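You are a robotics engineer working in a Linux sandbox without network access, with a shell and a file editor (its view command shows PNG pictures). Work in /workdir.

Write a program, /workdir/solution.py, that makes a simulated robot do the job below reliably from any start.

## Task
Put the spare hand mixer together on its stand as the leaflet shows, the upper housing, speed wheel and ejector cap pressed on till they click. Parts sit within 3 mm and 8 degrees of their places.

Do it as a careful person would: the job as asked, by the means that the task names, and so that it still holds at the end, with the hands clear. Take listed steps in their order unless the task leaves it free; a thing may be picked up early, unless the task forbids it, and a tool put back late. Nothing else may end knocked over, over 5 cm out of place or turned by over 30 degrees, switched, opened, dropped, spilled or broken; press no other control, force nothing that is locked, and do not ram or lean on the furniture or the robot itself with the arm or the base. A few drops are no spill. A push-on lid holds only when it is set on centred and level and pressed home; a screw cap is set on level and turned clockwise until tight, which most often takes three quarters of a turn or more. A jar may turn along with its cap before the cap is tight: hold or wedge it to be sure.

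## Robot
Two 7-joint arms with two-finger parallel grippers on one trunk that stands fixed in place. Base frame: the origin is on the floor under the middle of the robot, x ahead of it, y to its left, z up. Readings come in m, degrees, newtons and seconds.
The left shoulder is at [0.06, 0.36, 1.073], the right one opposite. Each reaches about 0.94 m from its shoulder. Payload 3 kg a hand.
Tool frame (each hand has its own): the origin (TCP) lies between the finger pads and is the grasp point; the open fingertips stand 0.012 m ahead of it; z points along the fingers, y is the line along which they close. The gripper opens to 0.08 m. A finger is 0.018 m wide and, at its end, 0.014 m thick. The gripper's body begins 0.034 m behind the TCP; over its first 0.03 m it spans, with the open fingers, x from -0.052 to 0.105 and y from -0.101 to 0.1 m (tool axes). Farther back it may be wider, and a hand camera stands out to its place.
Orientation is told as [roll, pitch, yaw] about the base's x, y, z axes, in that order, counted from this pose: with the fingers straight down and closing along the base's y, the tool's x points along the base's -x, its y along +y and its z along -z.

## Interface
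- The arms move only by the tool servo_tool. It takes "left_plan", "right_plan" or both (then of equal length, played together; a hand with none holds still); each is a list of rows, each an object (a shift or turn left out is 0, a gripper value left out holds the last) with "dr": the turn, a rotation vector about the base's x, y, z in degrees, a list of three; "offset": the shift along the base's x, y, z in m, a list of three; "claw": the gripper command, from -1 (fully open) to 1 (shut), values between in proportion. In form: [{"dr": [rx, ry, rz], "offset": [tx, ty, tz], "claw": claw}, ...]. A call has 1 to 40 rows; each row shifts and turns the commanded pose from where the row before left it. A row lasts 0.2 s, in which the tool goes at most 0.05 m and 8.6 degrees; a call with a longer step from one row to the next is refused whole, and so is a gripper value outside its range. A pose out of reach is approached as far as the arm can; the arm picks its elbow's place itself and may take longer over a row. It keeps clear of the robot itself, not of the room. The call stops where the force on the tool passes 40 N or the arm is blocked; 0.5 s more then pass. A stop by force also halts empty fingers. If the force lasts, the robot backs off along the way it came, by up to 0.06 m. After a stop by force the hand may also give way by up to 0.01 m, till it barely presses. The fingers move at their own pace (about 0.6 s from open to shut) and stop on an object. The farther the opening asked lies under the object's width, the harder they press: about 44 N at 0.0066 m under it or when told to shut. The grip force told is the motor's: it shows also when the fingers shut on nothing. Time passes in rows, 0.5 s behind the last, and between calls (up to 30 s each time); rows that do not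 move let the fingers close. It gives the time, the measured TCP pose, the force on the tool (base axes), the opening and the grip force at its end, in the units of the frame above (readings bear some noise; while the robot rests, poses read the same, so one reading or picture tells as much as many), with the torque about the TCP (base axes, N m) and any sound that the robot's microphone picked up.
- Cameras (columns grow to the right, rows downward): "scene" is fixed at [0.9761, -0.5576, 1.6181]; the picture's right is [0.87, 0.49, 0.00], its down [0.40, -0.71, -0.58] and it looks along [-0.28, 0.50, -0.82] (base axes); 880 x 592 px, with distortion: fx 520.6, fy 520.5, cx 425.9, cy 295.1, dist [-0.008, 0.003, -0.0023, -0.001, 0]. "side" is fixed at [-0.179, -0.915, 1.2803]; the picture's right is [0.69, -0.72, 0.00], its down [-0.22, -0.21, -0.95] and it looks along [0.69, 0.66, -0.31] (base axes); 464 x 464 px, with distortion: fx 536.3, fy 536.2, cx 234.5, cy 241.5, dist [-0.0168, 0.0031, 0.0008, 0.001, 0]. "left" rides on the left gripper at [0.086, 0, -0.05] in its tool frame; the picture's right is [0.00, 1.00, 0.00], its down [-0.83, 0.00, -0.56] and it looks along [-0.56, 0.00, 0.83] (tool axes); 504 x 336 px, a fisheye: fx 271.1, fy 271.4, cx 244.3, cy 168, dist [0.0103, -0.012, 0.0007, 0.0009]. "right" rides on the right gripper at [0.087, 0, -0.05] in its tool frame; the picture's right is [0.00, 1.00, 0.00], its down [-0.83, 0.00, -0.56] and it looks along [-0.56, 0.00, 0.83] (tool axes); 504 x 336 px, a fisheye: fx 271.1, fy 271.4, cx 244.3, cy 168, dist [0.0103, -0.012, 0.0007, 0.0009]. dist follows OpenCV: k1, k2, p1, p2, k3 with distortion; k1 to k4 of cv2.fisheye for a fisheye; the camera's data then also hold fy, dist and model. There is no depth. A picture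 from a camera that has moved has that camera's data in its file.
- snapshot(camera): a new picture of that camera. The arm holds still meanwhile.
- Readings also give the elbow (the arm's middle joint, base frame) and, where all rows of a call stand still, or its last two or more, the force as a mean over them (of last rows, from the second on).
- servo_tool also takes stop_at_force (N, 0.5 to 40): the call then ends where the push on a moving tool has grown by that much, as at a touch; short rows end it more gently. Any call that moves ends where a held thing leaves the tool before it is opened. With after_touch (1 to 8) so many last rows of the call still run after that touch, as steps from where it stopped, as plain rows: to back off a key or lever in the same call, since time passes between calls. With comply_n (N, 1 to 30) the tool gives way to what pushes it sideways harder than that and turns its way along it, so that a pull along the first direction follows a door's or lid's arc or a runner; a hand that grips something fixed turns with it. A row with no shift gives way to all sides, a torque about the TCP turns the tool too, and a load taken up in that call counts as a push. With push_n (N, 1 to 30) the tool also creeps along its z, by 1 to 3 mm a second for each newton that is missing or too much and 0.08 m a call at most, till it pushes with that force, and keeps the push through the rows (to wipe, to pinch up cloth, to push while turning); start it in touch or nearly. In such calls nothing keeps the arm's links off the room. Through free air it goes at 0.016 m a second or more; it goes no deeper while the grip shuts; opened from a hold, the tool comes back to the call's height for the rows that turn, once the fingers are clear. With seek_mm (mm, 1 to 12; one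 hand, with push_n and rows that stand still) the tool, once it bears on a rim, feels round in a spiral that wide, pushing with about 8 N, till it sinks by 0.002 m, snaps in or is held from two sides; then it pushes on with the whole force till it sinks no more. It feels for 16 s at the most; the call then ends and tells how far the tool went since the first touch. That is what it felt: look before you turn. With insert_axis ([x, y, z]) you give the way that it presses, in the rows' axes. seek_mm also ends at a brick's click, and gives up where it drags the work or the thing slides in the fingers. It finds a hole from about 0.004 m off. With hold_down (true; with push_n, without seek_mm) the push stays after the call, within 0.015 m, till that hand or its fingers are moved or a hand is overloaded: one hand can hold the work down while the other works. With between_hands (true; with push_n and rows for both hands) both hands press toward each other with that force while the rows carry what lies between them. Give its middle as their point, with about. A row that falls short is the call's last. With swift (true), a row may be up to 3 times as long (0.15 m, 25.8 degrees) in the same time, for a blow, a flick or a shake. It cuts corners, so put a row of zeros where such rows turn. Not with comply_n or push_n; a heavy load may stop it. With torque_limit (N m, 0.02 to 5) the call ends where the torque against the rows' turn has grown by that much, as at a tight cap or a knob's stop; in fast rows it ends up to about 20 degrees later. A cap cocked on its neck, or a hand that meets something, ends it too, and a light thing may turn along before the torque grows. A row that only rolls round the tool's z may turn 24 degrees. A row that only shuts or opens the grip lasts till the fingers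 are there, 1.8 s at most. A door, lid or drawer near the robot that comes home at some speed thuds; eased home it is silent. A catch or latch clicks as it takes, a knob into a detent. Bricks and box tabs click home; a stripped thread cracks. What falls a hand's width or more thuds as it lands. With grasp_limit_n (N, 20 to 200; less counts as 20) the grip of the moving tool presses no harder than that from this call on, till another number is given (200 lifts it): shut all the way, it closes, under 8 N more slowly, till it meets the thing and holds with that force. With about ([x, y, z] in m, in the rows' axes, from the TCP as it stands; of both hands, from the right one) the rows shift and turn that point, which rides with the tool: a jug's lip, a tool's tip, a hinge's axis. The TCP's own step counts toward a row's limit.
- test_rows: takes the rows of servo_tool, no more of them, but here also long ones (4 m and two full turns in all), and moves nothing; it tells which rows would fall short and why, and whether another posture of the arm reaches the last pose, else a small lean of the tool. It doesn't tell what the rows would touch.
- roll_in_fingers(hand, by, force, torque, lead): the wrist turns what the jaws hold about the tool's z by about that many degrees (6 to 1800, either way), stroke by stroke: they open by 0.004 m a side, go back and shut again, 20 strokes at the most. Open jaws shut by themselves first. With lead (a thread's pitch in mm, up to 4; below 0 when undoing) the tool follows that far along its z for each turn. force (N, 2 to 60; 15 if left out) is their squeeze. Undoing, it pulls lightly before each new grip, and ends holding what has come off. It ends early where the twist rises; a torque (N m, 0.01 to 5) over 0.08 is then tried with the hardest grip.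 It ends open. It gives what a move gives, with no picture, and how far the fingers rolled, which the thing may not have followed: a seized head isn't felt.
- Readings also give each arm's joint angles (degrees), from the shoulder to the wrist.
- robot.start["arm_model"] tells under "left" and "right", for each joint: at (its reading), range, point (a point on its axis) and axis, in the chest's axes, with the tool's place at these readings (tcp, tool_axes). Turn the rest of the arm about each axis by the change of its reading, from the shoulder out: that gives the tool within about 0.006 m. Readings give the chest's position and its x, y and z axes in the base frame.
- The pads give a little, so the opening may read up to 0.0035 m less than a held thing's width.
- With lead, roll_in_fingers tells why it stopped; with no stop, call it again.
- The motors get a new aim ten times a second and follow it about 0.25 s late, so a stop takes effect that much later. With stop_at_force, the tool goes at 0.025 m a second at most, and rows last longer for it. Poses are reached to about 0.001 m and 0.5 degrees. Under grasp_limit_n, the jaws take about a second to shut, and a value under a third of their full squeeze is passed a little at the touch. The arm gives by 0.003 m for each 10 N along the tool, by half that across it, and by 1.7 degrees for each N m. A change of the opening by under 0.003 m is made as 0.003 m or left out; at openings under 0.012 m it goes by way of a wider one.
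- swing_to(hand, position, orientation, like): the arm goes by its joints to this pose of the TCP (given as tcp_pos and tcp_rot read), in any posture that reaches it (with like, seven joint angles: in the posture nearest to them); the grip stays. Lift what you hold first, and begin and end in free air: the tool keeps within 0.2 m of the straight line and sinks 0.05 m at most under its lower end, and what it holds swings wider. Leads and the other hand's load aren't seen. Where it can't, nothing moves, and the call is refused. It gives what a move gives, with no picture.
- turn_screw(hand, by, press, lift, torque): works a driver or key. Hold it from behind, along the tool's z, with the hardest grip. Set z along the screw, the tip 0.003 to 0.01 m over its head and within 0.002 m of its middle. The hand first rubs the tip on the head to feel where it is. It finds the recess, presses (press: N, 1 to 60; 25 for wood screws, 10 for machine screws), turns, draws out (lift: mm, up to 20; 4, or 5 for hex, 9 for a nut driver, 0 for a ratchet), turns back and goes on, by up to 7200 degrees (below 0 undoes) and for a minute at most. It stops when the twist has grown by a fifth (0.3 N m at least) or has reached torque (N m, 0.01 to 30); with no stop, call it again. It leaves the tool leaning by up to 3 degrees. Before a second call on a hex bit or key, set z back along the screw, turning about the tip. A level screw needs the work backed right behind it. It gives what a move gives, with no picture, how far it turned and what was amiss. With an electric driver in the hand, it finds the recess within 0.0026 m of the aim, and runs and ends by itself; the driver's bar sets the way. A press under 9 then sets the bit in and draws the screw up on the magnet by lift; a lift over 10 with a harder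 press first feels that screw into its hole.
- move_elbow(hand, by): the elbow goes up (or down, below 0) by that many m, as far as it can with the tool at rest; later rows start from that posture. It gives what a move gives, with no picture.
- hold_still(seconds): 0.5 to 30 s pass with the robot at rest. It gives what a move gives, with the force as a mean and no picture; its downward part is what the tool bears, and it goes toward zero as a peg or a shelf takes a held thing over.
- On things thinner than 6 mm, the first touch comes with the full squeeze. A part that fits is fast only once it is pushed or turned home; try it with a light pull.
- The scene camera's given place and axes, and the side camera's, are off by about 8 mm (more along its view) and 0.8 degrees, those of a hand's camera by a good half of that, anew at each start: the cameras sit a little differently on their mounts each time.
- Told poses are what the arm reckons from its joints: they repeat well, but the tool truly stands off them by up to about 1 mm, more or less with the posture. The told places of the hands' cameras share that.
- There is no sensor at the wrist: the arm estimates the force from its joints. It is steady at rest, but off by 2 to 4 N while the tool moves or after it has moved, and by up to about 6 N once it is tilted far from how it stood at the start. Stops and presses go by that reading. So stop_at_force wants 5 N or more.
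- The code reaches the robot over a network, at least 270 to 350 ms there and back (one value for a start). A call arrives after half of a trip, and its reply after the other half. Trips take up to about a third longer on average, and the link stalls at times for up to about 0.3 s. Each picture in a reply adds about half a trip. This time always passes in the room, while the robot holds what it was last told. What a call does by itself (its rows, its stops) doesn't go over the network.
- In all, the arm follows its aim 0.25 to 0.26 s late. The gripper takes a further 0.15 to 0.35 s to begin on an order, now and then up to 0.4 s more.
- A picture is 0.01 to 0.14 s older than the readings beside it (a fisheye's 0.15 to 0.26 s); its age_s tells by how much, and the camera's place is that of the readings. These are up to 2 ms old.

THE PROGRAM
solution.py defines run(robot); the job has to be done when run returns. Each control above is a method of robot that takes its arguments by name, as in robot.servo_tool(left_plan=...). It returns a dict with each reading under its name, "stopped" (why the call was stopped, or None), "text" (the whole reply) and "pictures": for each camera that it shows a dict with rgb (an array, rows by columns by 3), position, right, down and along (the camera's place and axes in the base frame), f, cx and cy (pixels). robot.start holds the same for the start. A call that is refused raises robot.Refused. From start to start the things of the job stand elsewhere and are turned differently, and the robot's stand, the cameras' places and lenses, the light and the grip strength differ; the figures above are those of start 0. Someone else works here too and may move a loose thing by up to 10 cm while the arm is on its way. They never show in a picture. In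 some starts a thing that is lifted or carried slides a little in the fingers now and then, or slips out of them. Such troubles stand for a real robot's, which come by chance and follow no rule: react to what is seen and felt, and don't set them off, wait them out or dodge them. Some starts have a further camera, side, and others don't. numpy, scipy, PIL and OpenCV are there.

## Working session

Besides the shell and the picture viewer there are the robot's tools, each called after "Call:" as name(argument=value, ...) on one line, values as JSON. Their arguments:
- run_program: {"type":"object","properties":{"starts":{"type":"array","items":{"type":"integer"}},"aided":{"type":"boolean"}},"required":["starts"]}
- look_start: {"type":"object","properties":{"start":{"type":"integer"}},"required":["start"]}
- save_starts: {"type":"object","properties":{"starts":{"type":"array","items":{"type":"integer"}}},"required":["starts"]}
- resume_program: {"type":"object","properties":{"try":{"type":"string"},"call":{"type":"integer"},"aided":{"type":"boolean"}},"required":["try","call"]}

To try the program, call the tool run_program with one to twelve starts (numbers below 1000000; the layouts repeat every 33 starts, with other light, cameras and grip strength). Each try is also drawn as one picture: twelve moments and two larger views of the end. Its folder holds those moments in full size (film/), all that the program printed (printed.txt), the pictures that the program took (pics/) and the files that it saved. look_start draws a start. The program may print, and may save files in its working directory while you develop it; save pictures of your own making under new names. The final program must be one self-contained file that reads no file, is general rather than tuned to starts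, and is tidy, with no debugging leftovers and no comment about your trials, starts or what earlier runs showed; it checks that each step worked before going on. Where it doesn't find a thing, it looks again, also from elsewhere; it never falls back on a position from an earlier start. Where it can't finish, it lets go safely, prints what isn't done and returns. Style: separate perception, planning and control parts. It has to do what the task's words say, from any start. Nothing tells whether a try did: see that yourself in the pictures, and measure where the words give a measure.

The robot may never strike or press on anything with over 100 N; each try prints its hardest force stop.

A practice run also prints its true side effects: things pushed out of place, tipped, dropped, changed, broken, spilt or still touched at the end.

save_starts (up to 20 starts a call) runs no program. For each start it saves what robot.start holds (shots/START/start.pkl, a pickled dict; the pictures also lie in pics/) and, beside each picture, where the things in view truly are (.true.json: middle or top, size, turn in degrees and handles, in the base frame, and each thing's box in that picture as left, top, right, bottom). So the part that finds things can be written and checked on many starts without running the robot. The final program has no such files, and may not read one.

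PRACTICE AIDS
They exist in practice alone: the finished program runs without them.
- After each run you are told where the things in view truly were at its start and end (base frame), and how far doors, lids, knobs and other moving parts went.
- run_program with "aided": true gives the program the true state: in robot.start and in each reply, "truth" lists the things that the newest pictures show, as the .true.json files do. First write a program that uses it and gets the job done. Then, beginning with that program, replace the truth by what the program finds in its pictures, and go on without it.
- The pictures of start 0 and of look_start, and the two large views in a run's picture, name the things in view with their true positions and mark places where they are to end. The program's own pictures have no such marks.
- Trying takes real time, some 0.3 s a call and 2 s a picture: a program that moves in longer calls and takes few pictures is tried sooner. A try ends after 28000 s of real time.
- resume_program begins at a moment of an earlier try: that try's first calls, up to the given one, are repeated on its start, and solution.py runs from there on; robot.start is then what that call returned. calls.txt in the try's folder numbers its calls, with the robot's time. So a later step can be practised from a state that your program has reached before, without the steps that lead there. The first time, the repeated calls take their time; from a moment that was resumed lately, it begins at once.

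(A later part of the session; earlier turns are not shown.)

```bash
cd /workdir; ls runs | tail -8; grep -aE "stand before|stand after|leans|pinched|nudged|Setback" runs/034_start*/trace.txt | cut -c1-220 | head -80
```

```text
033_start453
033_start455
034_start1
034_start12
034_start20
034_start24
034_start5
034_start57
runs/034_start1/trace.txt:[74]   stand before [0.62] [ 0.3 -1.7]
runs/034_start1/trace.txt:[98]   stand after [0.61] [ 0.2 -0.1]
runs/034_start1/trace.txt:[98]   leans 0.59 [-0.1 -0.2] err[ 0.6 -2.  -0.2] yaw1 lean0/0
runs/034_start1/trace.txt:[118]   stand before [0.53] [-0.5 -0.6]
runs/034_start1/trace.txt:[136]   stand after [0.56] [-0.   0.8]
runs/034_start1/trace.txt:[136]   leans 0.63 [-0.  -0.7] err[ 1.2 -2.3 -0.1] yaw0 lean1/0
runs/034_start12/trace.txt:[76]   stand before [0.41] [-0.4 -1.2]
runs/034_start12/trace.txt:[87]   stand after [0.55] [ 0.5 -0.1]
runs/034_start12/trace.txt:[87]   leans 0.61 [ 0. -0.] err[ 0.5 -1.7 -0.3] yaw0 lean0/0
runs/034_start12/trace.txt:[107]   stand before [0.48] [-0.8  0.1]
runs/034_start12/trace.txt:[119]   stand after [0.51] [0.1 0.3]
runs/034_start12/trace.txt:[119]   leans 0.54 [0.1 1.7] err[ 0.3 -2.6 -0.3] yaw0 lean2/3
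runs/034_start12/trace.txt:[122]   pinched 4.30 [ 0.1  0.4 -0.  -0.  -0.1  0.1]
runs/034_start12/trace.txt:[123]   nudged [ 0.9 -1.4  0.   1.7 -0.1 -0.4] [-0.3  0.  -0.3  0.2 -0.1 -0. ] [2.9, -2.5, 1.7]
runs/034_start12/trace.txt:[126]   stand after [0.48] [-0.1 -0. ]
runs/034_start12/trace.txt:[126]   leans 0.63 [0.3 1.9] err[ 0.7 -2.3 -0.4] yaw0 lean2/3
runs/034_start12/trace.txt:[130]   pinched 4.30 [-0.  -0.7  0.2 -0.1  0.1  0. ]
runs/034_start12/trace.txt:[131]   nudged [-0.6 -1.7  0.1  1.9 -0.3 -0.4] [ 0.5 -0.   0.1 -0.1  0.1 -0.2] [1.5, -2.6, 2.4]
runs/034_start12/trace.txt:[134]   stand after [0.48] [ 0.1 -0. ]
runs/034_start12/trace.txt:[134]   leans 0.58 [ 0.1 -0.3] err[ 0.6 -2.  -0.4] yaw0 lean0/0
runs/034_start20/trace.txt:Setback: the lower housing has slipped out.
runs/034_start20/trace.txt:[70]   stand before [0.43] [-0.7 -2.4]
runs/034_start20/trace.txt:[82]   stand after [0.54] [ 0.5 -0.1]
runs/034_start20/trace.txt:[82]   leans 0.55 [-0.3 -0.1] err[ 0.4 -3.2 -0.3] yaw-2 lean0/0
runs/034_start20/trace.txt:[102]   stand before [0.39] [-1.5  0.4]
runs/034_start20/trace.txt:[113]   stand after [0.52] [ 0.4 -0. ]
runs/034_start20/trace.txt:[113]   leans 0.66 [ 0.4 -0.2] err[-0.  -2.7 -0.3] yaw0 lean0/0
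runs/034_start24/trace.txt:[71]   stand before [0.45] [ 0.2 -2. ]
runs/034_start24/trace.txt:[81]   stand after [0.4] [ 0.1 -0.6]
runs/034_start24/trace.txt:[81]   leans 0.55 [-1.8 -0.6] err[ 0.5 -2.9 -0.3] yaw0 lean2/2
runs/034_start24/trace.txt:[86]   pinched 4.60 [ 0.3 -0.5  0.4  0.1  0.2  0.3]
runs/034_start24/trace.txt:[87]   nudged [ 1.9  0.5  0.  -0.6  1.8 -0.4] [-0.3  0.2  0.1 -0.2  0.  -0.4] [-4.2, -0.2, 4.9]
runs/034_start24/trace.txt:[90]   stand after [0.41] [0.4 0.5]
runs/034_start24/trace.txt:[90]   leans 0.49 [-1.7  1.2] err[ 1.3 -3.1 -0.3] yaw0 lean2/2
runs/034_start24/trace.txt:[95]   pinched 4.60 [-0.4 -0.5 -0.4  0.1 -0.3  0.2]
runs/034_start24/trace.txt:[96]   nudged [ 1.5 -1.1  0.1  1.2  1.7  1. ] [-0.3 -0.3 -0.5 -0.3  0.4 -0.4] [-6.7, 0.7, 3.2]
runs/034_start24/trace.txt:[99]   stand after [0.4] [ 0.1 -0.3]
runs/034_start24/trace.txt:[99]   leans 0.50 [-0.8  1.8] err[ 1.2 -3.8 -0.3] yaw1 lean2/2
runs/034_start24/trace.txt:[103]   pinched 4.60 [-0.3 -0.1 -0.7  0.   0.1 -0.3]
runs/034_start24/trace.txt:[104]   nudged [ 1.1 -1.5  0.   1.8  0.8  0.6] [-0.6 -0.2 -1.  -0.   0.2  0. ] [-3.1, 0.7, 3.5]
runs/034_start24/trace.txt:[107]   stand after [0.41] [-0.4  0.5]
runs/034_start24/trace.txt:[107]   leans 0.52 [ 0.1 -0.6] err[ 1.  -3.2 -0.2] yaw1 lean1/0
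runs/034_start24/trace.txt:[130]   stand before [0.43] [-1.2 -0.8]
runs/034_start24/trace.txt:[147]   stand after [0.4] [0.4 0.9]
runs/034_start24/trace.txt:[147]   leans 0.52 [-0.2 -2. ] err[ 0.2 -3.4 -0.3] yaw-0 lean2/2
runs/034_start24/trace.txt:[151]   pinched 4.60 [-0.  -0.4 -0.3  0.3 -0.1  0.1]
runs/034_start24/trace.txt:[152]   nudged [-0.2  2.   0.2 -2.   0.3 -4.1] [-0.3  0.1 -0.3 -0.3 -0.  -0.1] [0.3, -0.6, 0.8]
runs/034_start24/trace.txt:[155]   stand after [0.38] [-0.2 -0. ]
runs/034_start24/trace.txt:[155]   leans 0.54 [0.4 0.1] err[ 0.8 -2.8 -0.3] yaw0 lean0/0
runs/034_start5/trace.txt:[97]   stand before [0.36] [ 0.5 -2.9]
runs/034_start5/trace.txt:[155]   stand after [0.33] [ 0.5 -0.1]
runs/034_start5/trace.txt:[155]   leans 0.41 [-1.2  2.3] err[ 1.5 -4.6 -0.3] yaw3 lean3/3
runs/034_start5/trace.txt:[158]   pinched 4.40 [-0.4  0.2  0.5 -0.   0.2 -0.1]
runs/034_start5/trace.txt:[159]   nudged [ 0.4 -1.9  0.1  2.3  1.2  1.5] [-0.1  0.2  0.5  0.2  0.1  0.1] [-5.4, 1.0, -1.9]
runs/034_start5/trace.txt:[162]   stand after [0.33] [ 1.  -0.1]
runs/034_start5/trace.txt:[162]   leans 0.47 [0.3 0. ] err[ 1.2 -4.3 -0.4] yaw0 lean0/0
runs/034_start5/trace.txt:[185]   stand before [0.21] [0. 0.]
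runs/034_start5/trace.txt:[201]   stand after [0.31] [-0.9  0.5]
runs/034_start5/trace.txt:[201]   leans 0.48 [0.3 2. ] err[ 1.3 -3.7 -0.2] yaw-1 lean2/3
runs/034_start5/trace.txt:[204]   pinched 4.40 [-0.3  0.2  0.1  0.1  0.2 -0. ]
runs/034_start5/trace.txt:[205]   nudged [-0.6 -1.8  0.   2.1 -0.3 -0.5] [-0.1  0.6  0.5 -0.1 -0.2  0.1] [-1.1, 0.7, -1.1]
runs/034_start5/trace.txt:[208]   stand after [0.31] [ 0.2 -0.1]
runs/034_start5/trace.txt:[208]   leans 0.47 [0.9 1.6] err[ 1.  -4.3 -0.3] yaw3 lean2/2
runs/034_start5/trace.txt:[212]   pinched 4.40 [-0.3 -0.1  0.1 -0.1  0.   0.3]
runs/034_start5/trace.txt:[213]   nudged [-0.9 -1.4  0.1  1.6 -0.9 -1.1] [ 0.1  0.7 -0.1  0.2  0.1  0.1] [-2.5, -2.4, -1.9]
runs/034_start5/trace.txt:[216]   stand after [0.32] [-0.3 -0. ]
runs/034_start5/trace.txt:[216]   leans 0.49 [1.  0.1] err[ 0.4 -4.2 -0.3] yaw-0 lean1/0
runs/034_start57/trace.txt:Setback: the upper housing is not where it was.
runs/034_start57/trace.txt:[107]   stand before [0.37] [-0.  -2.5]
runs/034_start57/trace.txt:[121]   stand after [0.36] [ 0.3 -0.3]
runs/034_start57/trace.txt:[121]   leans 0.47 [ 0.  -0.3] err[ 0.8 -3.  -0.3] yaw-0 lean0/0
runs/034_start57/trace.txt:[143]   stand before [0.39] [-1.6 -0.2]
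runs/034_start57/trace.txt:[157]   stand after [0.36] [-0.3  0.5]
runs/034_start57/trace.txt:[157]   leans 0.58 [ 0.4 -0.3] err[ 0.6 -2.8 -0.3] yaw-0 lean0/0
```

```bash
cd /workdir; diff -r old/v33 src | head -250
```

```text
diff -r old/v33/c_shapes.py src/c_shapes.py
220a221
> SOCKETED = (0.4, 0.4, 0.3, 2, 2, 5)
diff -r old/v33/g_bench.py src/g_bench.py
218a219,226
>     def leans(self, view, beater, seat):
>         """Finds how a beater stands in its socket, and tells whether it leans on the socket's wall."""
>         angles = np.linspace(-2.4, 2.4, 5)
>         poses = [seat @ turn(*vector) for vector in product(angles, angles, (-6, 0, 6))]
>         value = best_match(view, beater.believe(SOCKETED), poses, self.bodies, 1, 5)
>         self.dbg = [round(value, 2), beater.placed()[:2, 2] * 57.3]  # DEV
>         return value > 0.3 and lean(beater.pose) > 1.4
> 
diff -r old/v33/i_control.py src/i_control.py
195a196,206
>     def nudge(self, start, end):
>         """Pinches what it has just let go once more, moves it a little, and lets go again."""
>         self.settle(start @ shift(z=-22))
>         if self.feel(start, 4, 2.5) < 2.5:
>             self.set_opening(0)
>             trace("  pinched", self.opening, difference(self.pose, start))  # DEV
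>             self.follow([end], 1, rest=3)
>             trace("  nudged", difference(end, start), difference(self.pose, end), self.link.reading[self.hand + "_contact_force"])  # DEV
>             self.set_opening(self.grasp.release_opening)
>         self.back_away()
> 
diff -r old/v33/j_job.py src/j_job.py
265a266,268
>             before = bench.goal(step)  # DEV
>             bench.refit(arm.look(), parent, SETTLED)
>             trace("  stand before", bench.dbg, (bench.goal(step) - before)[:2, 3])  # DEV
280c283
<         view = arm.look()
---
>         view = self.straighten(arm, part, step.seat @ spin) if step.kind is BEATER else arm.look()
287a291,304
> 
>     def straighten(self, arm, beater, seat):
>         """Stands a beater up on its foot if it has come to lean in its socket, and gives the last view of it."""
>         stand = beater.carrier
>         for tries_left in (3, 2, 1, 0):
>             view = arm.look()
>             before = stand.pose @ seat  # DEV
>             self.bench.refit(view, stand, SETTLED)
>             trace("  stand after", self.bench.dbg, (stand.pose @ seat - before)[:2, 3])  # DEV
>             self.bench.leans(view, beater, seat)  # DEV
>             trace("  leans", *self.bench.dbg, beater)  # DEV
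>             if not tries_left or not self.bench.leans(view, beater, seat):
>                 return view
>             arm.nudge(beater.placed() @ arm.grasp.pose, stand.placed() @ seat @ arm.grasp.pose)
```

```bash
cd /workdir; sed -n '/\[97\]/,/\[165\]/p' runs/034_start5/trace.txt | cut -c1-200 | head -70; ls runs/034_start5; cat runs/034_start5/printed.txt | tail -20 | cut -c1-400
```

```text
[97]   stand before [0.36] [ 0.5 -2.9]
[99]   in hand 0.29 [ 3.   0.   1.8  0.2 -0.9  0.1] err[-0.1 -0.5  1.3] yaw-1 lean1/0
[105] down [0. 0.] 27.26 [ 0.8 -0.9 27.2  0.1 -0.4 -0.1] [0.2, -0.4, -1.9]
[108] down [-0.5  0.5] 27.14 [-0.4  0.6 27.1 -0.2  0.   0.2] [-1.3, -0.8, -1.9]
[113] down [1. 1.] 26.84 [ 1.5  0.6 26.8  0.3 -0.4 -0.3] [-0.6, 0.1, -1.2]
[118] down [-1. -1.] 27.14 [-0.8 -1.1 27.1  0.2  0.1 -0.2] [0.1, -0.9, -1.8]
[122] down [0.5 0.5] 27.15 [ 0.5  0.  27.1  0.2  0.1 -0.2] [-1.2, -1.4, -2.1]
[126] down [-1.  0.] 27.15 [-0.5  0.3 27.1  0.2  0.  -0.2] [-1.7, -1.0, -2.0]
[129] down [0.5 1. ] 27.24 [ 0.6  1.3 27.2 -0.3  0.   0.3] [0.3, -1.5, -1.1]
[133] down [ 1. -1.] 27.15 [ 1.8 -1.  27.1  0.2  0.  -0.2] [-0.2, -1.3, -1.3]
[137] down [-1.5  0. ] 27.04 [-1.7  0.2 27.  -0.1  0.1 -0.1] [-0.9, -2.3, -2.1]
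[140] down [ 0.  -1.5] 26.94 [-0.  -1.5 26.9 -0.1  0.1 -0.1] [-1.5, -0.8, -2.4]
[143] down [1.5 0. ] 27.24 [ 2.2 -0.2 27.2 -0.1  0.1 -0. ] [-0.2, -1.9, -2.1]
[148] down [-0.5  1.5] 24.95 [-0.1  3.3 24.9  0.3  0.   0.1] [0.0, -0.8, 0.1]
[151] down [-1.   3.5] 1.25 [-0.5  4.2  1.2  0.5  0.1  0.1] [0.2, -0.1, -0.8]
[155]   stand after [0.33] [ 0.5 -0.1]
[155]   leans 0.41 [-1.2  2.3] err[ 1.5 -4.6 -0.3] yaw3 lean3/3
[158]   pinched 4.40 [-0.4  0.2  0.5 -0.   0.2 -0.1]
[159]   nudged [ 0.4 -1.9  0.1  2.3  1.2  1.5] [-0.1  0.2  0.5  0.2  0.1  0.1] [-5.4, 1.0, -1.9]
[162]   stand after [0.33] [ 1.  -0.1]
[162]   leans 0.47 [0.3 0. ] err[ 1.2 -4.3 -0.4] yaw0 lean0/0
[162]   confirm beater 0.48 [ 0.2 -0.8 -0.5 -0.4 -0.4 -7. ] err[ 1.2 -4.2 -0.8] yaw0 lean1/0
[162] == beater 442.90
[162] plan left 0.06 (45, 0.0, 'pass', 15.0) [ 0.7  0.3 -0.6] [[  0.8   0.   -0.6]
 [  0.    0.  112. ]]
[165] pre [0.63, 0.43] err[ 1.5  0.4 -0.1] yaw-0 lean0/2 [ 1.2  2.6  0.   0.8 -0.1 -0.1]
calls.txt
cases.pkl
film
film.png
log.pkl
pics
printed.txt
solution.py
trace.txt
Done: the mixer is assembled.
```

```bash
cd /workdir; cat src/j_job.py
```

```text
class Job:
    """Takes the steps of the leaflet in turn, and checks each."""

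    PATIENCE = 1600.0   # the seconds that one step may take
    ROUND = 100.0       # the least that one try at it counts for
    PROBES = 14

    def __init__(self, robot):
        self.link, self.bench = Link(robot), Bench()
        self.arms = {hand: Arm(self.link, hand, self.bench) for hand in ("left", "right")}
        self.left, self.right = self.arms.values()
        self.seated = {}        # the part of each step that is done

    def other(self, arm):
        return self.right if arm is self.left else self.left

    def steps_left(self):
        return [step for step in STEPS if step not in self.seated]

    def strategy(self, step):
        return Strategy(self.bench, {hand: arm.planner for hand, arm in self.arms.items()}, step)

    # ---- Looking ----

    def overview(self, offset):
        """Pictures of the whole table for each hand, from the vantage points shifted by the offset."""
        views = {}
        for hand, places in VANTAGE_POINTS.items():
            arm, views[hand] = self.arms[hand], []
            for x, y, height, tilt in places:
                arm.travel(shift(*offset) @ pointing(x, y, self.bench.level + height, 0, tilt), opening=10)
                views[hand].append(arm.look())
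            if arm is self.left:
                arm.park()
        return views

    def survey(self):
        """Finds everything on the table, and the cameras' true places on the hands."""
        bench, pictures = self.bench, self.link.robot.start["pictures"]
        first = [View(pictures[hand], arm.camera, self.link.tools, arm.opening) for hand, arm in self.arms.items()]
        for view in first:
            view.learn_table()
            find_mount(view)
        for offset in ((0, 0, 0), (30, 50, 40), (30, -50, 40)):
            views = self.overview(offset)
            if bench.anchor(first + views["left"] + views["right"], {STAND: views["right"][1:], BOARD: views["left"]}):
                break
        else:
            raise Failure("the stand or the drying board is not to be seen")
        trace("level", bench.level, [arm.camera.pose[:3, 3] for arm in self.arms.values()])  # DEV
        bench.discover(views["right"] + views["left"], LEAFLET)
        trace("leaflet", bench.dbg)  # DEV
        for kind in sorted((step.kind for step in STEPS), key=lambda kind: -kind.shape.radius):
            near = bench.all(BOARD)[0].centre() if kind in BOARD_WARE else bench.all(STAND)[0].centre() - [100, 100, 0]
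            if not bench.discover(views["left" if kind in (LOWER, *BOARD_WARE) else "right"], kind):
                trace("NOT FOUND", kind.name, bench.dbg)  # DEV
                if not bench.discover(self.look_round(near, 220, 2), kind):
                    bench.missing.append(Body(kind, shift(*near)))

    def look_round(self, target, far, count=3):
        """Pictures of a place from several sides, with the hand that is nearer to it."""
        arm, views = self.left if target[1] > 40 else self.right, []
        self.other(arm).park()
        for _ in range(count):
            tool = arm.planner.viewpoint(target, far, [view.tools[arm.hand] for view in views])
            if tool is not None:
                arm.travel(tool, 10)
                views.append(arm.look())
        return views

    def suspects(self, part, seats):
        """The spots at which a missing part may be: where it was, then what shows farther and farther off."""
        last = part.centre()
        for seat in seats:
            if np.linalg.norm((seat - part.pose)[:2, 3]) < 30:
                yield apply(seat, part.kind.shape.middle)
        if self.bench.bears(part):
            yield last
        places = product(np.linspace(*WORK_AREA[:, 0], 5)[1::2], np.linspace(*WORK_AREA[:, 1], 9)[1::2])
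        for place in [last[:2], *sorted(map(np.array, places), key=lambda place: np.linalg.norm(place - last[:2]))]:
            views = self.look_round(np.r_[place, self.bench.level], 280)
            if len(views) > 1:
                spots = self.bench.traces(views, part.kind, place, 200)
                trace("traces", place, np.array(spots[:4]))  # DEV
                yield from spots[:3]

    def search(self, part):
        """Finds a missing part, however it lies; if it sits in its place, its step is done."""
        kind, bench, tried, finds = part.kind, self.bench, [], []
        steps = [step for step in self.steps_left() if step.kind is kind and bench.all(step.parent)]
        seats = [bench.goal(step) for step in steps]
        for spot in self.suspects(part, seats):
            if all(np.linalg.norm(spot - other) > 0.4 * kind.shape.radius for other in tried):
                tried.append(spot)
                views = self.look_round(spot, 150 + min(1.2 * kind.shape.radius, 120))
                near = [pose for pose in (part.pose, *seats)
                        if np.linalg.norm(apply(pose, kind.shape.middle) - spot) < kind.shape.radius]
                value, body = bench.retrieve(views, kind, spot, near) if views else (0.0, None)
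                trace("retrieve", spot, value, body)  # DEV
                if value > kind.sure - 0.1:
                    finds.append((value * bench.trust(body), body, views))
                    if finds[-1][0] >= kind.sure:
                        break
        if not finds:
            raise Failure(f"the {kind.name} is not to be found")
        _, body, views = max(finds, key=worth)
        bench.regain(part, body)
        for step in steps:
            parent = bench.all(step.parent)[0]
            if distance(body.pose, bench.goal(step)) < 12 and (self.link.clicked or not step.clicks):
                fit([(view, parent) for view in views], [parent.believe(SETTLED)], bench.bodies, (3, 2))
                if step.holds(inverse(parent.placed()) @ body.pose):
                    self.note_seated(step, body)

    def inspect(self, step):
        """Looks at the mixer, corrects the pose of the step's parent, and tells whether all is still in place."""
        parent, target = self.bench.all(step.parent)[0], self.bench.goal(step)[:3, 3]
        for view in self.look_round(target, 170, 1):
            self.bench.refit(view, parent, SETTLED)
            trace("parent", self.bench.dbg, parent)  # DEV
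            for done, part in list(self.seated.items()):
                shows = Edges(view, part, self.bench.bodies).in_sight > 0.3
                if shows and done in self.seated and done.kind is not LOWER and not done.clicks:
                    self.confirm(view, done, Bench.DOUBTFUL)
        return not self.bench.missing

    def confirm(self, view, step, sure):
        """Checks a seated part in a picture; if it does not show in its place, it counts as missing."""
        part = self.seated[step]
        value = self.bench.refit(view, part, SEATED)
        trace("  confirm", step.kind.name, value, difference(part.pose, step.seat), part)  # DEV
        if value > sure and step.holds(part.pose):
            part.pose = part.resting_pose()
            return
        for done, other in list(self.seated.items()):
            if part in (other, other.carrier):
                del self.seated[done]
                self.bench.lose(other)

    def note_seated(self, step, part):
        parent = self.bench.all(step.parent)[0]
        part.pose, part.carrier = inverse(parent.placed()) @ part.placed(), parent
        self.seated[step] = part.stand_at(step.seat[2, 3])
        self.link.clicked = False

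    # ---- Handling ----

    def fetch(self, step):
        """Goes to a loose part, looks at it closely, and takes it."""
        strategy = self.strategy(step)
        parts = self.bench.loose(step.kind)
        in_the_way = [part for part in parts if np.linalg.norm((part.placed() - self.bench.goal(step))[:2, 3]) < 60]
        options = [(part, *strategy.taking(part)) for part in in_the_way or parts]
        part, hand, choice = min(options, key=lambda option: option[2].cost - 50 * option[0].strayed)
        arm = self.arms[hand]
        try:
            for _ in range(3):
                if choice.cost == np.inf:
                    self.shove(part, strategy)
                    raise Setback(f"no hand could take the {step.kind.name} where it was")
                trace("plan", hand, choice.cost, choice.grasp[1:], choice.tool[:3, 2], choice.grasp.pose[:3, 2:].T)  # DEV
                self.other(arm).park()
                arm.travel(choice.tool @ shift(z=-Planner.HOVER), choice.grasp.approach_opening)
                believed = part.pose
                if not self.bench.refind(arm.look(), part):
                    trace("not there", self.bench.dbg, part)  # DEV
                    raise Setback(f"the {step.kind.name} is not where it was")
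                trace("pre", self.bench.dbg, part, difference(part.pose, believed))  # DEV
                far, angle = step.kind.offset(part.pose, believed)
                if far < 7 and angle < 14:
                    break
                hand, choice = strategy.taking(part)
                arm = self.arms[hand]
            else:
                raise Setback(f"the {step.kind.name} does not show clearly")
            arm.take(part, choice.grasp, part.pose @ inverse(believed) @ choice.tool)
        except Setback:
            self.bench.lose(part)
            raise
        self.bench.finds.clear()
        if step.kind is not SPRING and (step.kind is not BEATER or part.strayed):
            spread = TUMBLED if arm.grasp.use == TO_FREE else SNATCHED if lean(believed) > 3 else GRIPPED
            self.bench.refit_held(arm.look(), part, spread)
            trace("  taken", *self.bench.dbg, part)  # DEV
        arm.lift(45 if step.kind is BEATER else 25)
        return arm

    def shove(self, part, strategy):
        """Pushes a part that no hand can take a little way over the table, if there is a way to."""
        hand, shove = strategy.shoving(part)
        trace("shove", hand, shove and (shove.cost, shove.start[:3, 2:].T, shove.end[:3, 3]))  # DEV
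        if shove:
            arm = self.arms[hand]
            self.other(arm).park()
            arm.travel(shove.start @ shift(z=-Planner.HOVER), opening=0)
            if arm.feel(shove.start, 4, 2.5) < 2.5:
                arm.feel(shove.end, 4)
                part.pose = shove.outcome
                trace("  shoved", part, difference(arm.pose, shove.end))  # DEV
            arm.back_away()

    def put_down(self, arm, outlook=lambda ghost: 0.0):
        """Sets the held part down on a free spot of the table."""
        part, bench = arm.load, self.bench
        choice = arm.planner.put_down(part, arm.grasp, arm.pose, outlook)
        if choice.cost == np.inf:
            raise Failure(f"there is no room to put the {part.kind.name} down")
        goal = choice.tool @ part.pose  # DEV
        trace("put down", choice.cost, choice.fall, goal[:3, 3], lean(goal), choice.tool[:3, 2])  # DEV
        self.other(arm).park()
        arm.travel(shift(z=30) @ choice.tool)
        bench.refit_held(arm.look(), part, SAGGED)
        trace("  in hand", *bench.dbg, part)  # DEV
        arm.feel(shift(z=-choice.fall - 6) @ choice.tool, expected=choice.fall + 9)
        trace("  touched", (arm.pose - choice.tool)[2, 3])  # DEV
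        arm.follow([shift(z=0.5) @ arm.pose])
        arm.release()
        bench.lose(part)

    def hand_over(self, giver, step):
        """Holds the beater out for the other hand, which takes it by its stem."""
        taker, part, bench, strategy = self.other(giver), giver.load, self.bench, self.strategy(step)
        offer = strategy.meeting(giver.hand, taker.hand, part, giver.grasp.release_opening)
        if offer is None:
            raise Setback("the beater cannot be passed on as it is held")
        giver.travel(offer)
        bench.refit_held(giver.look(), part, (1, 0.5, 3, 2, 2, 2))
        trace("  in hand", *bench.dbg, part)  # DEV
        seen = Body(part.kind, part.placed(self.link.tools))
        hands = [hand_body(giver.pose, giver.grasp.release_opening)]
        choice = taker.planner.take(seen, GRASPS[part.kind], strategy.sequels[taker.hand], hands)
        if choice.cost == np.inf:
            raise Setback("the other hand cannot take the beater")
        trace("  taker", choice.cost, choice.tool[:3, 2], offer[:3, 2])  # DEV
        taker.travel(choice.tool @ shift(z=-110), 30, hands)
        taker.settle(choice.tool @ shift(z=-Planner.HOVER), 15)
        believed = seen.pose
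        bench.refit(taker.look(), seen, (2, 2, 2, 1, 1, 2))
        trace("  taker sees", bench.dbg, difference(seen.pose, believed), seen)  # DEV
        part.pose = inverse(giver.pose) @ seen.pose
        try:
            giver.check_load()
            taker.take(part, choice.grasp, seen.pose @ inverse(believed) @ choice.tool)
        except Setback:
            taker.back_away(70)
            raise
        giver.load = None
        giver.set_opening(giver.grasp.approach_opening)
        giver.back_away(70)
        giver.park()
        taker.check_load()
        return taker

    def seat(self, arm, step):
        """Brings the held part over its place, looks, and sets it in."""
        part, bench, parent = arm.load, self.bench, self.bench.all(step.parent)[0]
        choice = arm.planner.leave(step, unflipped(step.kind, arm.pose, arm.planner.leavings(step, [arm.grasp])))
        if choice.cost == np.inf:
            raise Setback(f"the {part.kind.name} cannot be set in as it is held")
        spin = inverse(bench.goal(step)) @ choice.tool @ inverse(arm.grasp.pose)
        over = shift(z=step.entry + (40 if step.kind is UPPER else 15)) @ bench.goal(step) @ spin @ inverse(part.pose)
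        if step.kind is BEATER:
            arm.travel(shift(z=15) @ over @ shift(z=-70))
            before = bench.goal(step)  # DEV
            bench.refit(arm.look(), parent, SETTLED)
            trace("  stand before", bench.dbg, (bench.goal(step) - before)[:2, 3])  # DEV
            arm.settle(over, 20)
        else:
            arm.travel(over)
        view = arm.look()
        rolls = range(-16, 17, 2) if step.kind is BEATER else [0]       # a round stem rolls between the pads
        bench.refit_held(view, part, SWUNG if step.kind in (UPPER, BEATER) else SAGGED, rolls)
        trace("  in hand", *bench.dbg, part)  # DEV
        if step.kind not in (UPPER, BEATER):
            bench.refit(view, parent, SETTLED)
            trace("parent", bench.dbg, parent)  # DEV
        self.insert(arm, step, bench.goal(step) @ spin @ inverse(part.pose))
        arm.release()
        part.pose = bench.goal(step) @ spin
        self.note_seated(step, part)
        view = self.straighten(arm, part, step.seat @ spin) if step.kind is BEATER else arm.look()
        if step.kind not in (UPPER, BEATER):
            bench.refit(view, parent, SETTLED)
        if step.clicks:
            bench.refit(view, part, SETTLED)
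            trace("  clicked", bench.dbg, part)  # DEV
        else:
            self.confirm(view, step, 0.3)

    def straighten(self, arm, beater, seat):
        """Stands a beater up on its foot if it has come to lean in its socket, and gives the last view of it."""
        stand = beater.carrier
        for tries_left in (3, 2, 1, 0):
            view = arm.look()
            before = stand.pose @ seat  # DEV
            self.bench.refit(view, stand, SETTLED)
            trace("  stand after", self.bench.dbg, (stand.pose @ seat - before)[:2, 3])  # DEV
            self.bench.leans(view, beater, seat)  # DEV
            trace("  leans", *self.bench.dbg, beater)  # DEV
            if not tries_left or not self.bench.leans(view, beater, seat):
                return view
            arm.nudge(beater.placed() @ arm.grasp.pose, stand.placed() @ seat @ arm.grasp.pose)

    def insert(self, arm, step, target):
        """Lowers the part by feel, tries the likeliest spot beside where it stays high, and presses catches home."""
        clear, deep = step.entry + 3, min(step.fall + 2, step.entry - 1.5) if step.fall else 3.5
        arm.settle(shift(z=arm.pose[2, 3] - target[2, 3]) @ target)
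        if arm.feel(shift(z=clear) @ target, 3, 2) > 2:
            arm.lift(20)
            raise Setback(f"the {step.kind.name} meets something over its place")
        aside, probes, presses = np.zeros(2), [], 0
        while len(probes) < self.PROBES and presses < 3:
            arm.settle(shift(*aside, clear) @ target)
            height = arm.feel(shift(*aside, -2.5) @ target) - 2.5
            trace("down", aside, height, difference(arm.pose, target), arm.link.reading[arm.hand + "_contact_force"])  # DEV
            if height < deep and not step.clicks:
                arm.follow([shift(z=0.7) @ arm.pose])
                return
            if height < deep and not self.link.clicked:
                arm.press(28)
                presses += 1
                trace("pressed", self.link.clicked, difference(arm.pose, target))  # DEV
            if step.clicks and self.link.clicked:
                return
            probes.append([*(arm.pose - target)[:2, 3] / 2 + aside / 2, height])
            arm.follow([shift(z=clear - height) @ arm.pose])
            aside = next_probe(probes)
        arm.lift(30)
        raise Setback(f"the {step.kind.name} does not go home")

    # ---- The whole job ----

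    def advance(self, step):
        """One round for a step: from empty hands and known places, it takes the part and does with it what it can."""
        for arm in self.arms.values():
            arm.check_load()
            if arm.load:
                self.put_down(arm, self.strategy(step).outlook)
        while self.bench.missing:
            self.search(self.bench.missing[0])
        if step in self.seated or (step.kind is UPPER or step is STEPS[-2]) and not self.inspect(step):
            return
        arm = self.fetch(step)
        if arm.grasp.use == TO_PASS:
            arm = self.hand_over(arm, step)
        if arm.grasp.use == TO_SEAT:
            self.seat(arm, step)

    def assemble(self):
        self.survey()
        spent = dict.fromkeys(STEPS, 0.0)
        while self.steps_left() or not self.inspect(STEPS[-1]):
            step, begun = self.steps_left()[0], self.link.reading["clock"]
            trace("==", step.kind.name, self.link.reading["clock"])  # DEV
            if spent[step] >= self.PATIENCE:
                raise Failure(f"the {step.kind.name} could not be put in place")
            try:
                self.advance(step)
            except Setback as setback:
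                print(f"Setback: {setback}.")
            spent[step] += max(self.ROUND, self.link.reading["clock"] - begun)

    def clear_away(self):
        """Puts down what is still held, and takes both hands away."""
        for arm in sorted(self.arms.values(), key=lambda arm: arm.load is None):
            try:
                if arm.load:
                    self.put_down(arm)
                arm.park()
            except (Setback, Failure) as trouble:
                print(f"While clearing away: {trouble}.")


def run(robot):
    job = Job(robot)
    try:
        job.assemble()
    except Exception as trouble:
        print(f"Stopped: {trouble}.")
        print(__import__("traceback").format_exc()[-900:] if not isinstance(trouble, (Setback, Failure)) else "")  # DEV
    job.clear_away()
    left = [step.kind.name for step in job.steps_left()]
    print(f"Not done: {', '.join(left)}." if left else "Done: the mixer is assembled.")
```

```bash
cd /workdir; ls runs | cut -d_ -f1 | uniq -c | tail -12; grep -aE "confirm beater" runs/030_start*/trace.txt runs/028_start*/trace.txt | cut -c1-160 | head -30; grep -a -c "down \[" runs/034_start*/trace.txt
```

```text
      1 023
      9 024
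     12 025
     12 026
     12 027
      8 028
      2 029
      2 030
     12 031
     12 032
     12 033
      6 034
runs/028_start370/trace.txt:[425]   confirm beater 0.67 [ 0.5 -1.2 -1.2  0.1  0.6  1. ] err[-1.1 -1.3 -1.4] yaw1 lean1/0
runs/028_start370/trace.txt:[428]   confirm beater 0.73 [ 0.4 -0.8 -0.   0.2  0.   0.5] err[-1.7 -0.5 -0.1] yaw0 lean0/0
runs/028_start371/trace.txt:[240]   confirm beater 0.53 [-0.1  0.8 -1.7  0.4  1.4  0.4] err[ 1.4 -1.  -2. ] yaw-4 lean2/0
runs/028_start371/trace.txt:[243]   confirm beater 0.70 [ 0.4  1.  -0.   0.2  0.   0.3] err[ 0.4 -0.6 -0.2] yaw-4 lean0/0
runs/034_start1/trace.txt:8
runs/034_start12/trace.txt:4
runs/034_start20/trace.txt:3
runs/034_start24/trace.txt:5
runs/034_start5/trace.txt:18
runs/034_start57/trace.txt:5
```

```bash
cd /workdir; cat src/c_shapes.py | sed -n 1,260p
```

```text
# Each shape stands on its origin. The mixer's front, where the beaters go in, is toward -x.

def stand_shape():
    shape = Shape(2.5).box(256, 112, 1, 20, fillet=2.5, crease=0)
    shape.loft([oval(95, 44, 20), oval(97, 46, 28), oval(95, 44, 28), oval(93, 42, 20)],
               shift(-16), caps=(False, False))
    for y in (-28, 28):
        at = shift(102, y)
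        shape.lathe([(9, 20), (9, 45.6), (5.4, 45.6), (3.5, 43.6), (3.5, 20)], at, caps=(False, False))
        shape.outline(circle(3.5, 43.6), at).outline(circle(9, 20), at)
    return shape


def board_shape():
    shape = Shape(2.5).box(220, 130, 0, 7.5, fillet=1, crease=0)
    for x in (-70, 10):
        shape.lathe([(7, 7.5), (7, 33.3)], shift(x, 35.5)).outline(circle(7, 7.5), shift(x, 35.5))
    for x in (-25, 35):
        shape.lathe([(7, 7.5), (7, 18)], shift(x, -40), crease=0, rim=0)
    return shape.lathe([(3, 7.5), (3, 19)], shift(-80, -40), crease=0, rim=0)


def lower_housing_shape():
    wall = [(89.5, 38.5, 0), (92.3, 41.2, 3), (92.3, 41.2, 27.6), (88.6, 37.7, 27.9), (88.6, 37.7, 31.5),
            (87.9, 36.5, 33.8), (86, 34.9, 33.8), (86, 34.9, 26), (89, 38, 24), (89, 38, 4)]
    shape = Shape(2.0).loft([oval(*level) for level in wall], caps=(True, False))
    for y in (-17.5, 17.5):
        shape.lathe([(7.9, 4), (7.9, 16.8), (4.3, 16.8), (4.3, 4)], shift(-50, y), caps=(False, False))
    for x, y, length, width, top in ((0, 0, 33.4, 51.4, 14.7), (74, 0, 19.2, 33.4, 15.6),
                                     (33.5, -19.5, 19.4, 21.4, 14.7), (33.5, 19.5, 19.4, 21.4, 14.7)):
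        flaps = [(4, 4), (0, top), (3.4, top), (6.4, 4)]
        shape.loft([rectangle(length - less, width - less, z) for less, z in flaps], shift(x, y),
                   caps=(False, False), crease=0.5, rim=0.5)
    return shape


def upper_housing_shape():
    inside = [(16, 14, 43), (5.8, 6.3, 32.5), (3.3, 3.3, 0)]
    outside = [(0, 0, 0), (0.3, 0.4, 20), (2.6, 3.2, 34), (10.3, 9.5, 44), (22, 17, 48.5)]
    shape = Shape(2.0).loft([oval(92.2 - a, 41.2 - b, z, 4.15) for a, b, z in inside + outside])

    def side(inset, y):
        bend = [[47 + (18.5 - inset) * np.cos(a), 74.9 + (18.5 - inset) * np.sin(a), y]
                for a in np.radians([20, 37, 55, 72, 90])]
        front, top, under = inset - 70, 93.4 - inset, 71 + inset
        return np.array([[66.5 - inset, under, y], *bend, [front + 3.6, top, y], [front, top - 3.6, y],
                         [front, under + 1, y], [front + 1, under, y]])

    shape.loft([side(3.6, -12.9), side(0, -9.3), side(0, 9.3), side(3.6, 12.9)], turn(x=90), crease=0)
    for length, foot, head in ((26.5, -56.75, -56.75), (24, 59, 53.5)):
        shape.loft([rectangle(length, 25.8, z, 6) + [x, 0, 0] for x, z in ((foot, 45.5), (head, 75))], crease=0)
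    for x, radius, top in ((-56, 3.9, 102.7), (-20, 2.85, 101.8)):
        shape.lathe([(radius, 93.4), (radius, top - 1), (radius - 1, top)], shift(x), crease=3, rim=3)
        shape.outline(circle(radius, 93.4), shift(x), weight=3)
    return shape


def motor_shape():
    shape, axis = Shape(1.5).box(26, 44, 0, 36, fillet=2.5, crease=0), shift(z=18) @ turn(y=90)
    for x in (-18.1, 18.1):
        shape.box(9.7, 32.2, 13.3, 32.7, shift(x), fillet=3.8, crease=0)
    for radius, start, end in ((2.4, -66.3, -23), (6.8, 25, 39.7), (2.2, 39.7, 58), (16.2, 58, 59.6)):
        shape.lathe([(radius, start), (radius, end)], axis)
    for angle in range(0, 180, 30):
        shape.box(32.4, 1, 48, 58, axis @ turn(z=angle), crease=0, rim=0)
    return shape


def wheel_shape():
    return Shape(1.0).lathe([(4, 0), (4, 12), (14.4, 12), (14.4, 19.6), (6.5, 19.6), (6.5, 31), (4, 31),
                             (4, 41.8), (2.2, 43.6)], count=24)


def brush_shape():
    shape = Shape(1.0).box(12, 14, 0, 36, fillet=1, crease=0)
    for side in (-90, 90):
        shape.outline(rectangle(6.2, 8.4, 7), shift(z=17.7) @ turn(x=side))
    return shape


def switch_shape():
    return Shape(1.0).box(12, 26, 0, 33.6, crease=0.3).box(6, 7.8, 33.6, 38.8).outline(rectangle(6, 7.8, 33.6))


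def yoke_shape():
    shape = Shape(1.0).box(18, 56, 0, 8.3).lathe([(3.45, 8), (3.45, 22.2), (1.7, 24)])
    for y in (-17.5, 17.5):
        shape.outline(circle(4.8, 0), shift(0, y, 8.3)).outline(circle(4.8, 0), shift(y=y) @ turn(x=180))
    return shape


def spring_shape():
    shape = Shape(0.7).lathe([(6.4, 1.2), (6.4, 14.6)], caps=(False, False), crease=0)
    for z in (0.8, 15):
        wire = [(5.7 + 0.8 * np.cos(a), z + 0.8 * np.sin(a)) for a in np.radians(np.arange(-90, 271, 45))]
        shape.lathe(wire, caps=(False, False), crease=0)
    return shape


def cap_shape():
    shape = Shape(0.8).lathe([(8.9, 0), (8.9, 14.3), (7.8, 15.3), (5.75, 16.5), (2.9, 17.6)], crease=0)
    return shape.outline(circle(4.6, 0), turn(x=180), weight=3)


def speed_wheel_shape():
    shape = Shape(0.8).lathe([(10.6, 0), (10.6, 12), (9, 13.5)], crease=0)
    return shape.outline(circle(3.3, 0), turn(x=180), weight=3)


def beater_shape():
    shape = Shape(1.5).lathe([(3, 0), (3, 74)], count=12, crease=2, rim=2)
    loop = np.array([[21.3 * np.sin(a), 0, 106 - 34.3 * np.cos(a)] for a in np.radians(np.arange(0, 361, 30))])
    for quarter in (turn(), turn(z=90)):
        for start, end in zip(loop, loop[1:]):
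            run = end - start
            at = quarter @ shift(*start) @ turn(y=np.degrees(np.arctan2(run[0], run[2])))
            shape.lathe([(1.5, 0), (1.5, np.linalg.norm(run))], at, count=6, caps=(False, False), crease=0, rim=0.5)
    return shape


def finger_shape():
    """A finger in the tool frame, with its pad's face at y = 0; only the pad's outline is looked for."""
    shape = Shape(0.7).loft([rectangle(16, 14, z) for z in (-5.4, 9.45)], shift(y=7), crease=0, rim=0)
    shape.loft([rectangle(21, 14, -34) + [0, 20, 0], rectangle(18, 7, -5.7) + [0, 11.5, 0]], crease=0, rim=0)
    for x in (-8.6, 8.6):
        face = [np.sign(x), 0, 0]
        shape.line([x, 1.2, 9.75], [x, 8.5, 9.75], face).line([x, 9.35, -4.7], [x, 9.3, 8.75], face)
        shape.line([-x, 1, -5.7], [-x, 7.05, -5.7], face).line([0.85 * x, 8.1, -5.7], [-0.85 * x, 8.05, -5.7], face)
    return shape


def leaflet_shape():
    return Shape(5.0).loft([rectangle(420, 3, 0), rectangle(420, 3, 257) + [0, 149, 0]])


# Colours are ranges of log(red / green), log(blue / green) and log(brightness), less those of the table top.
GREEN = ((-0.90, -0.25), (-0.10, 0.20), (-2.5, 0.4))
LIGHT_BLUE = ((-0.50, -0.25), (0.30, 0.48), (-0.7, 0.3))
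DARK_BLUE = ((-0.90, -0.20), (0.47, 1.00), (-2.0, 0.1))
RED = ((0.38, 1.40), (-0.20, 0.25), (-2.0, 0.3))
COPPER = ((0.29, 0.90), (-1.80, -0.20), (-1.8, 0.5))
BRASS = ((0.09, 0.34), (-1.80, -0.30), (-1.8, 0.6))
YELLOW = ((-0.10, 0.12), (-1.00, -0.20), (-1.5, 0.5))
GREY = ((-0.22, -0.01), (0.07, 0.33), (-1.6, -0.15))
BLACK = ((-0.15, 0.12), (-0.08, 0.28), (-2.8, -0.75))
WHITE = ((-0.14, -0.02), (0.05, 0.23), (-0.4, 0.9))
STEEL = ((-0.27, -0.02), (0.04, 0.31), (-1.8, 0.9))


class Kind:
    """A kind of thing and how to know it. Its first colour is the one that it is searched by."""

    def __init__(self, name, shape, colours, period=360, twin=None, slides=(), rests=(0, 90), flanks=(), topples=0.92):
        self.name, self.shape, self.colours = name, shape, colours
        self.rests = rests      # the leans at which it can be put on a table
        self.flanks = flanks    # the turns about x at which it may also lie after a fall
        self.topples = topples  # how readily it comes to lie on its side, from 0 to 1
        self.sure = 0.42 if STEEL in colours else 0.35     # the likeness from which a search for it ends
        self.period = period    # the turn about z after which it is the same; 0 if it is round
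        self.spins = [turn(z=angle) for angle in range(0, 360, period or 15)]
        self.look_alikes = [shift(x) for x in (0, *slides)]     # moves that leave much of its outline the same
        if twin:
            self.look_alikes.append(shift(*shape.middle) @ turn(z=twin) @ shift(*-shape.middle))

    def offset(self, pose, reference):
        """How far apart two poses are, in mm and in degrees, where turns that change nothing do not count."""
        local = inverse(reference) @ pose
        twist = wrap(heading(local), self.period) if self.period else 0.0
        return np.linalg.norm(apply(local, self.shape.middle) - self.shape.middle), np.hypot(lean(local), twist)

    def laid(self, pose, level=0.0):
        """The pose raised or lowered until the thing touches the level."""
        return shift(z=level - apply(pose, self.shape.cloud)[:, 2].min()) @ pose

    def ways_to_lie(self):
        """A pose on the height 0 for each side that the thing may come to rest on."""
        sides = np.arange(0, max(self.period, 1), np.clip(self.period / 2, 1, 90))
        turns = [turn(y=rest) @ turn(z=side) for rest in self.rests for side in (sides if rest % 180 else [0])]
        return [self.laid(pose) for pose in (*turns, *(turn(x=flank) for flank in self.flanks))]

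    def odds(self, pose):
        """How likely the thing is to rest at this lean, against standing upright."""
        return self.topples ** (lean(pose) / 90)

    def alike(self, pose, reference):
        far, angle = self.offset(pose, reference)
        return far < 0.2 * self.shape.radius and angle < 300 / self.shape.radius


LEAFLET = Kind("leaflet", leaflet_shape(), [WHITE], slides=np.r_[-330:0:55, 55:331:55])
BOARD = Kind("drying board", board_shape(), [LIGHT_BLUE], twin=180)
STAND = Kind("stand", stand_shape(), [GREY, BLACK], twin=180)
LOWER = Kind("lower housing", lower_housing_shape(), [GREEN], twin=180, rests=(0,), topples=0.6)
MOTOR = Kind("motor", motor_shape(), [COPPER, GREY, WHITE, BLACK], twin=180, topples=0.85)
WHEEL = Kind("worm wheel", wheel_shape(), [YELLOW], 0, rests=(0, 49, 115))
BRUSH = Kind("brush holder", brush_shape(), [BRASS], 180, twin=90)
SWITCH = Kind("speed switch", switch_shape(), [BLACK, RED], 180, twin=90)
YOKE = Kind("ejector yoke", yoke_shape(), [DARK_BLUE], 180)
SPRING = Kind("ejector spring", spring_shape(), [STEEL], 0, topples=1)
UPPER = Kind("upper housing", upper_housing_shape(), [WHITE, GREY], twin=180, rests=(0,), flanks=(-113, 113),
             topples=0.8)
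CAP = Kind("ejector cap", cap_shape(), [RED], 0)
DIAL = Kind("speed wheel", speed_wheel_shape(), [GREY, BLACK], 0)
BEATER = Kind("beater", beater_shape(), [STEEL], 90, twin=45, rests=(82,), topples=1)
FINGER = Kind("finger", finger_shape(), [BLACK])

BOARD_WARE = (BEATER, WHEEL, SPRING)
BOARD_TOP = 8.0
BOARD_SOCKETS = [(-70, 35.5, BOARD_TOP), (10, 35.5, BOARD_TOP)]

TABLE_HEIGHT = 740.0                            # a first guess, which the survey corrects
WORK_AREA = np.array([[545, -680], [1060, 480]])

# How far a pose may be off: along and about x, y and z of its frame.
RESTING = (20, 20, 0.1, 0.1, 0.1, 20)
LEANING = (20, 20, 0.1, 1, 1, 20)
SETTLED = (2, 2, 0.1, 0.05, 0.05, 2)
SEATED = (2, 2, 1, 2, 2, 3)
SOCKETED = (0.4, 0.4, 0.3, 2, 2, 5)
TUMBLED = (5, 5, 5, 15, 15, 15)

# The same for a thing in the fingers: z is up and y the line along which they close.
GRIPPED = (1.5, 0.3, 0.3, 0.3, 0.5, 0.5)
SNATCHED = (2, 0.5, 1, 2, 3, 2)
SAGGED = (0.5, 0.3, 3, 0.3, 1, 0.5)
SWUNG = (1.5, 0.5, 3, 1, 4, 1)
```

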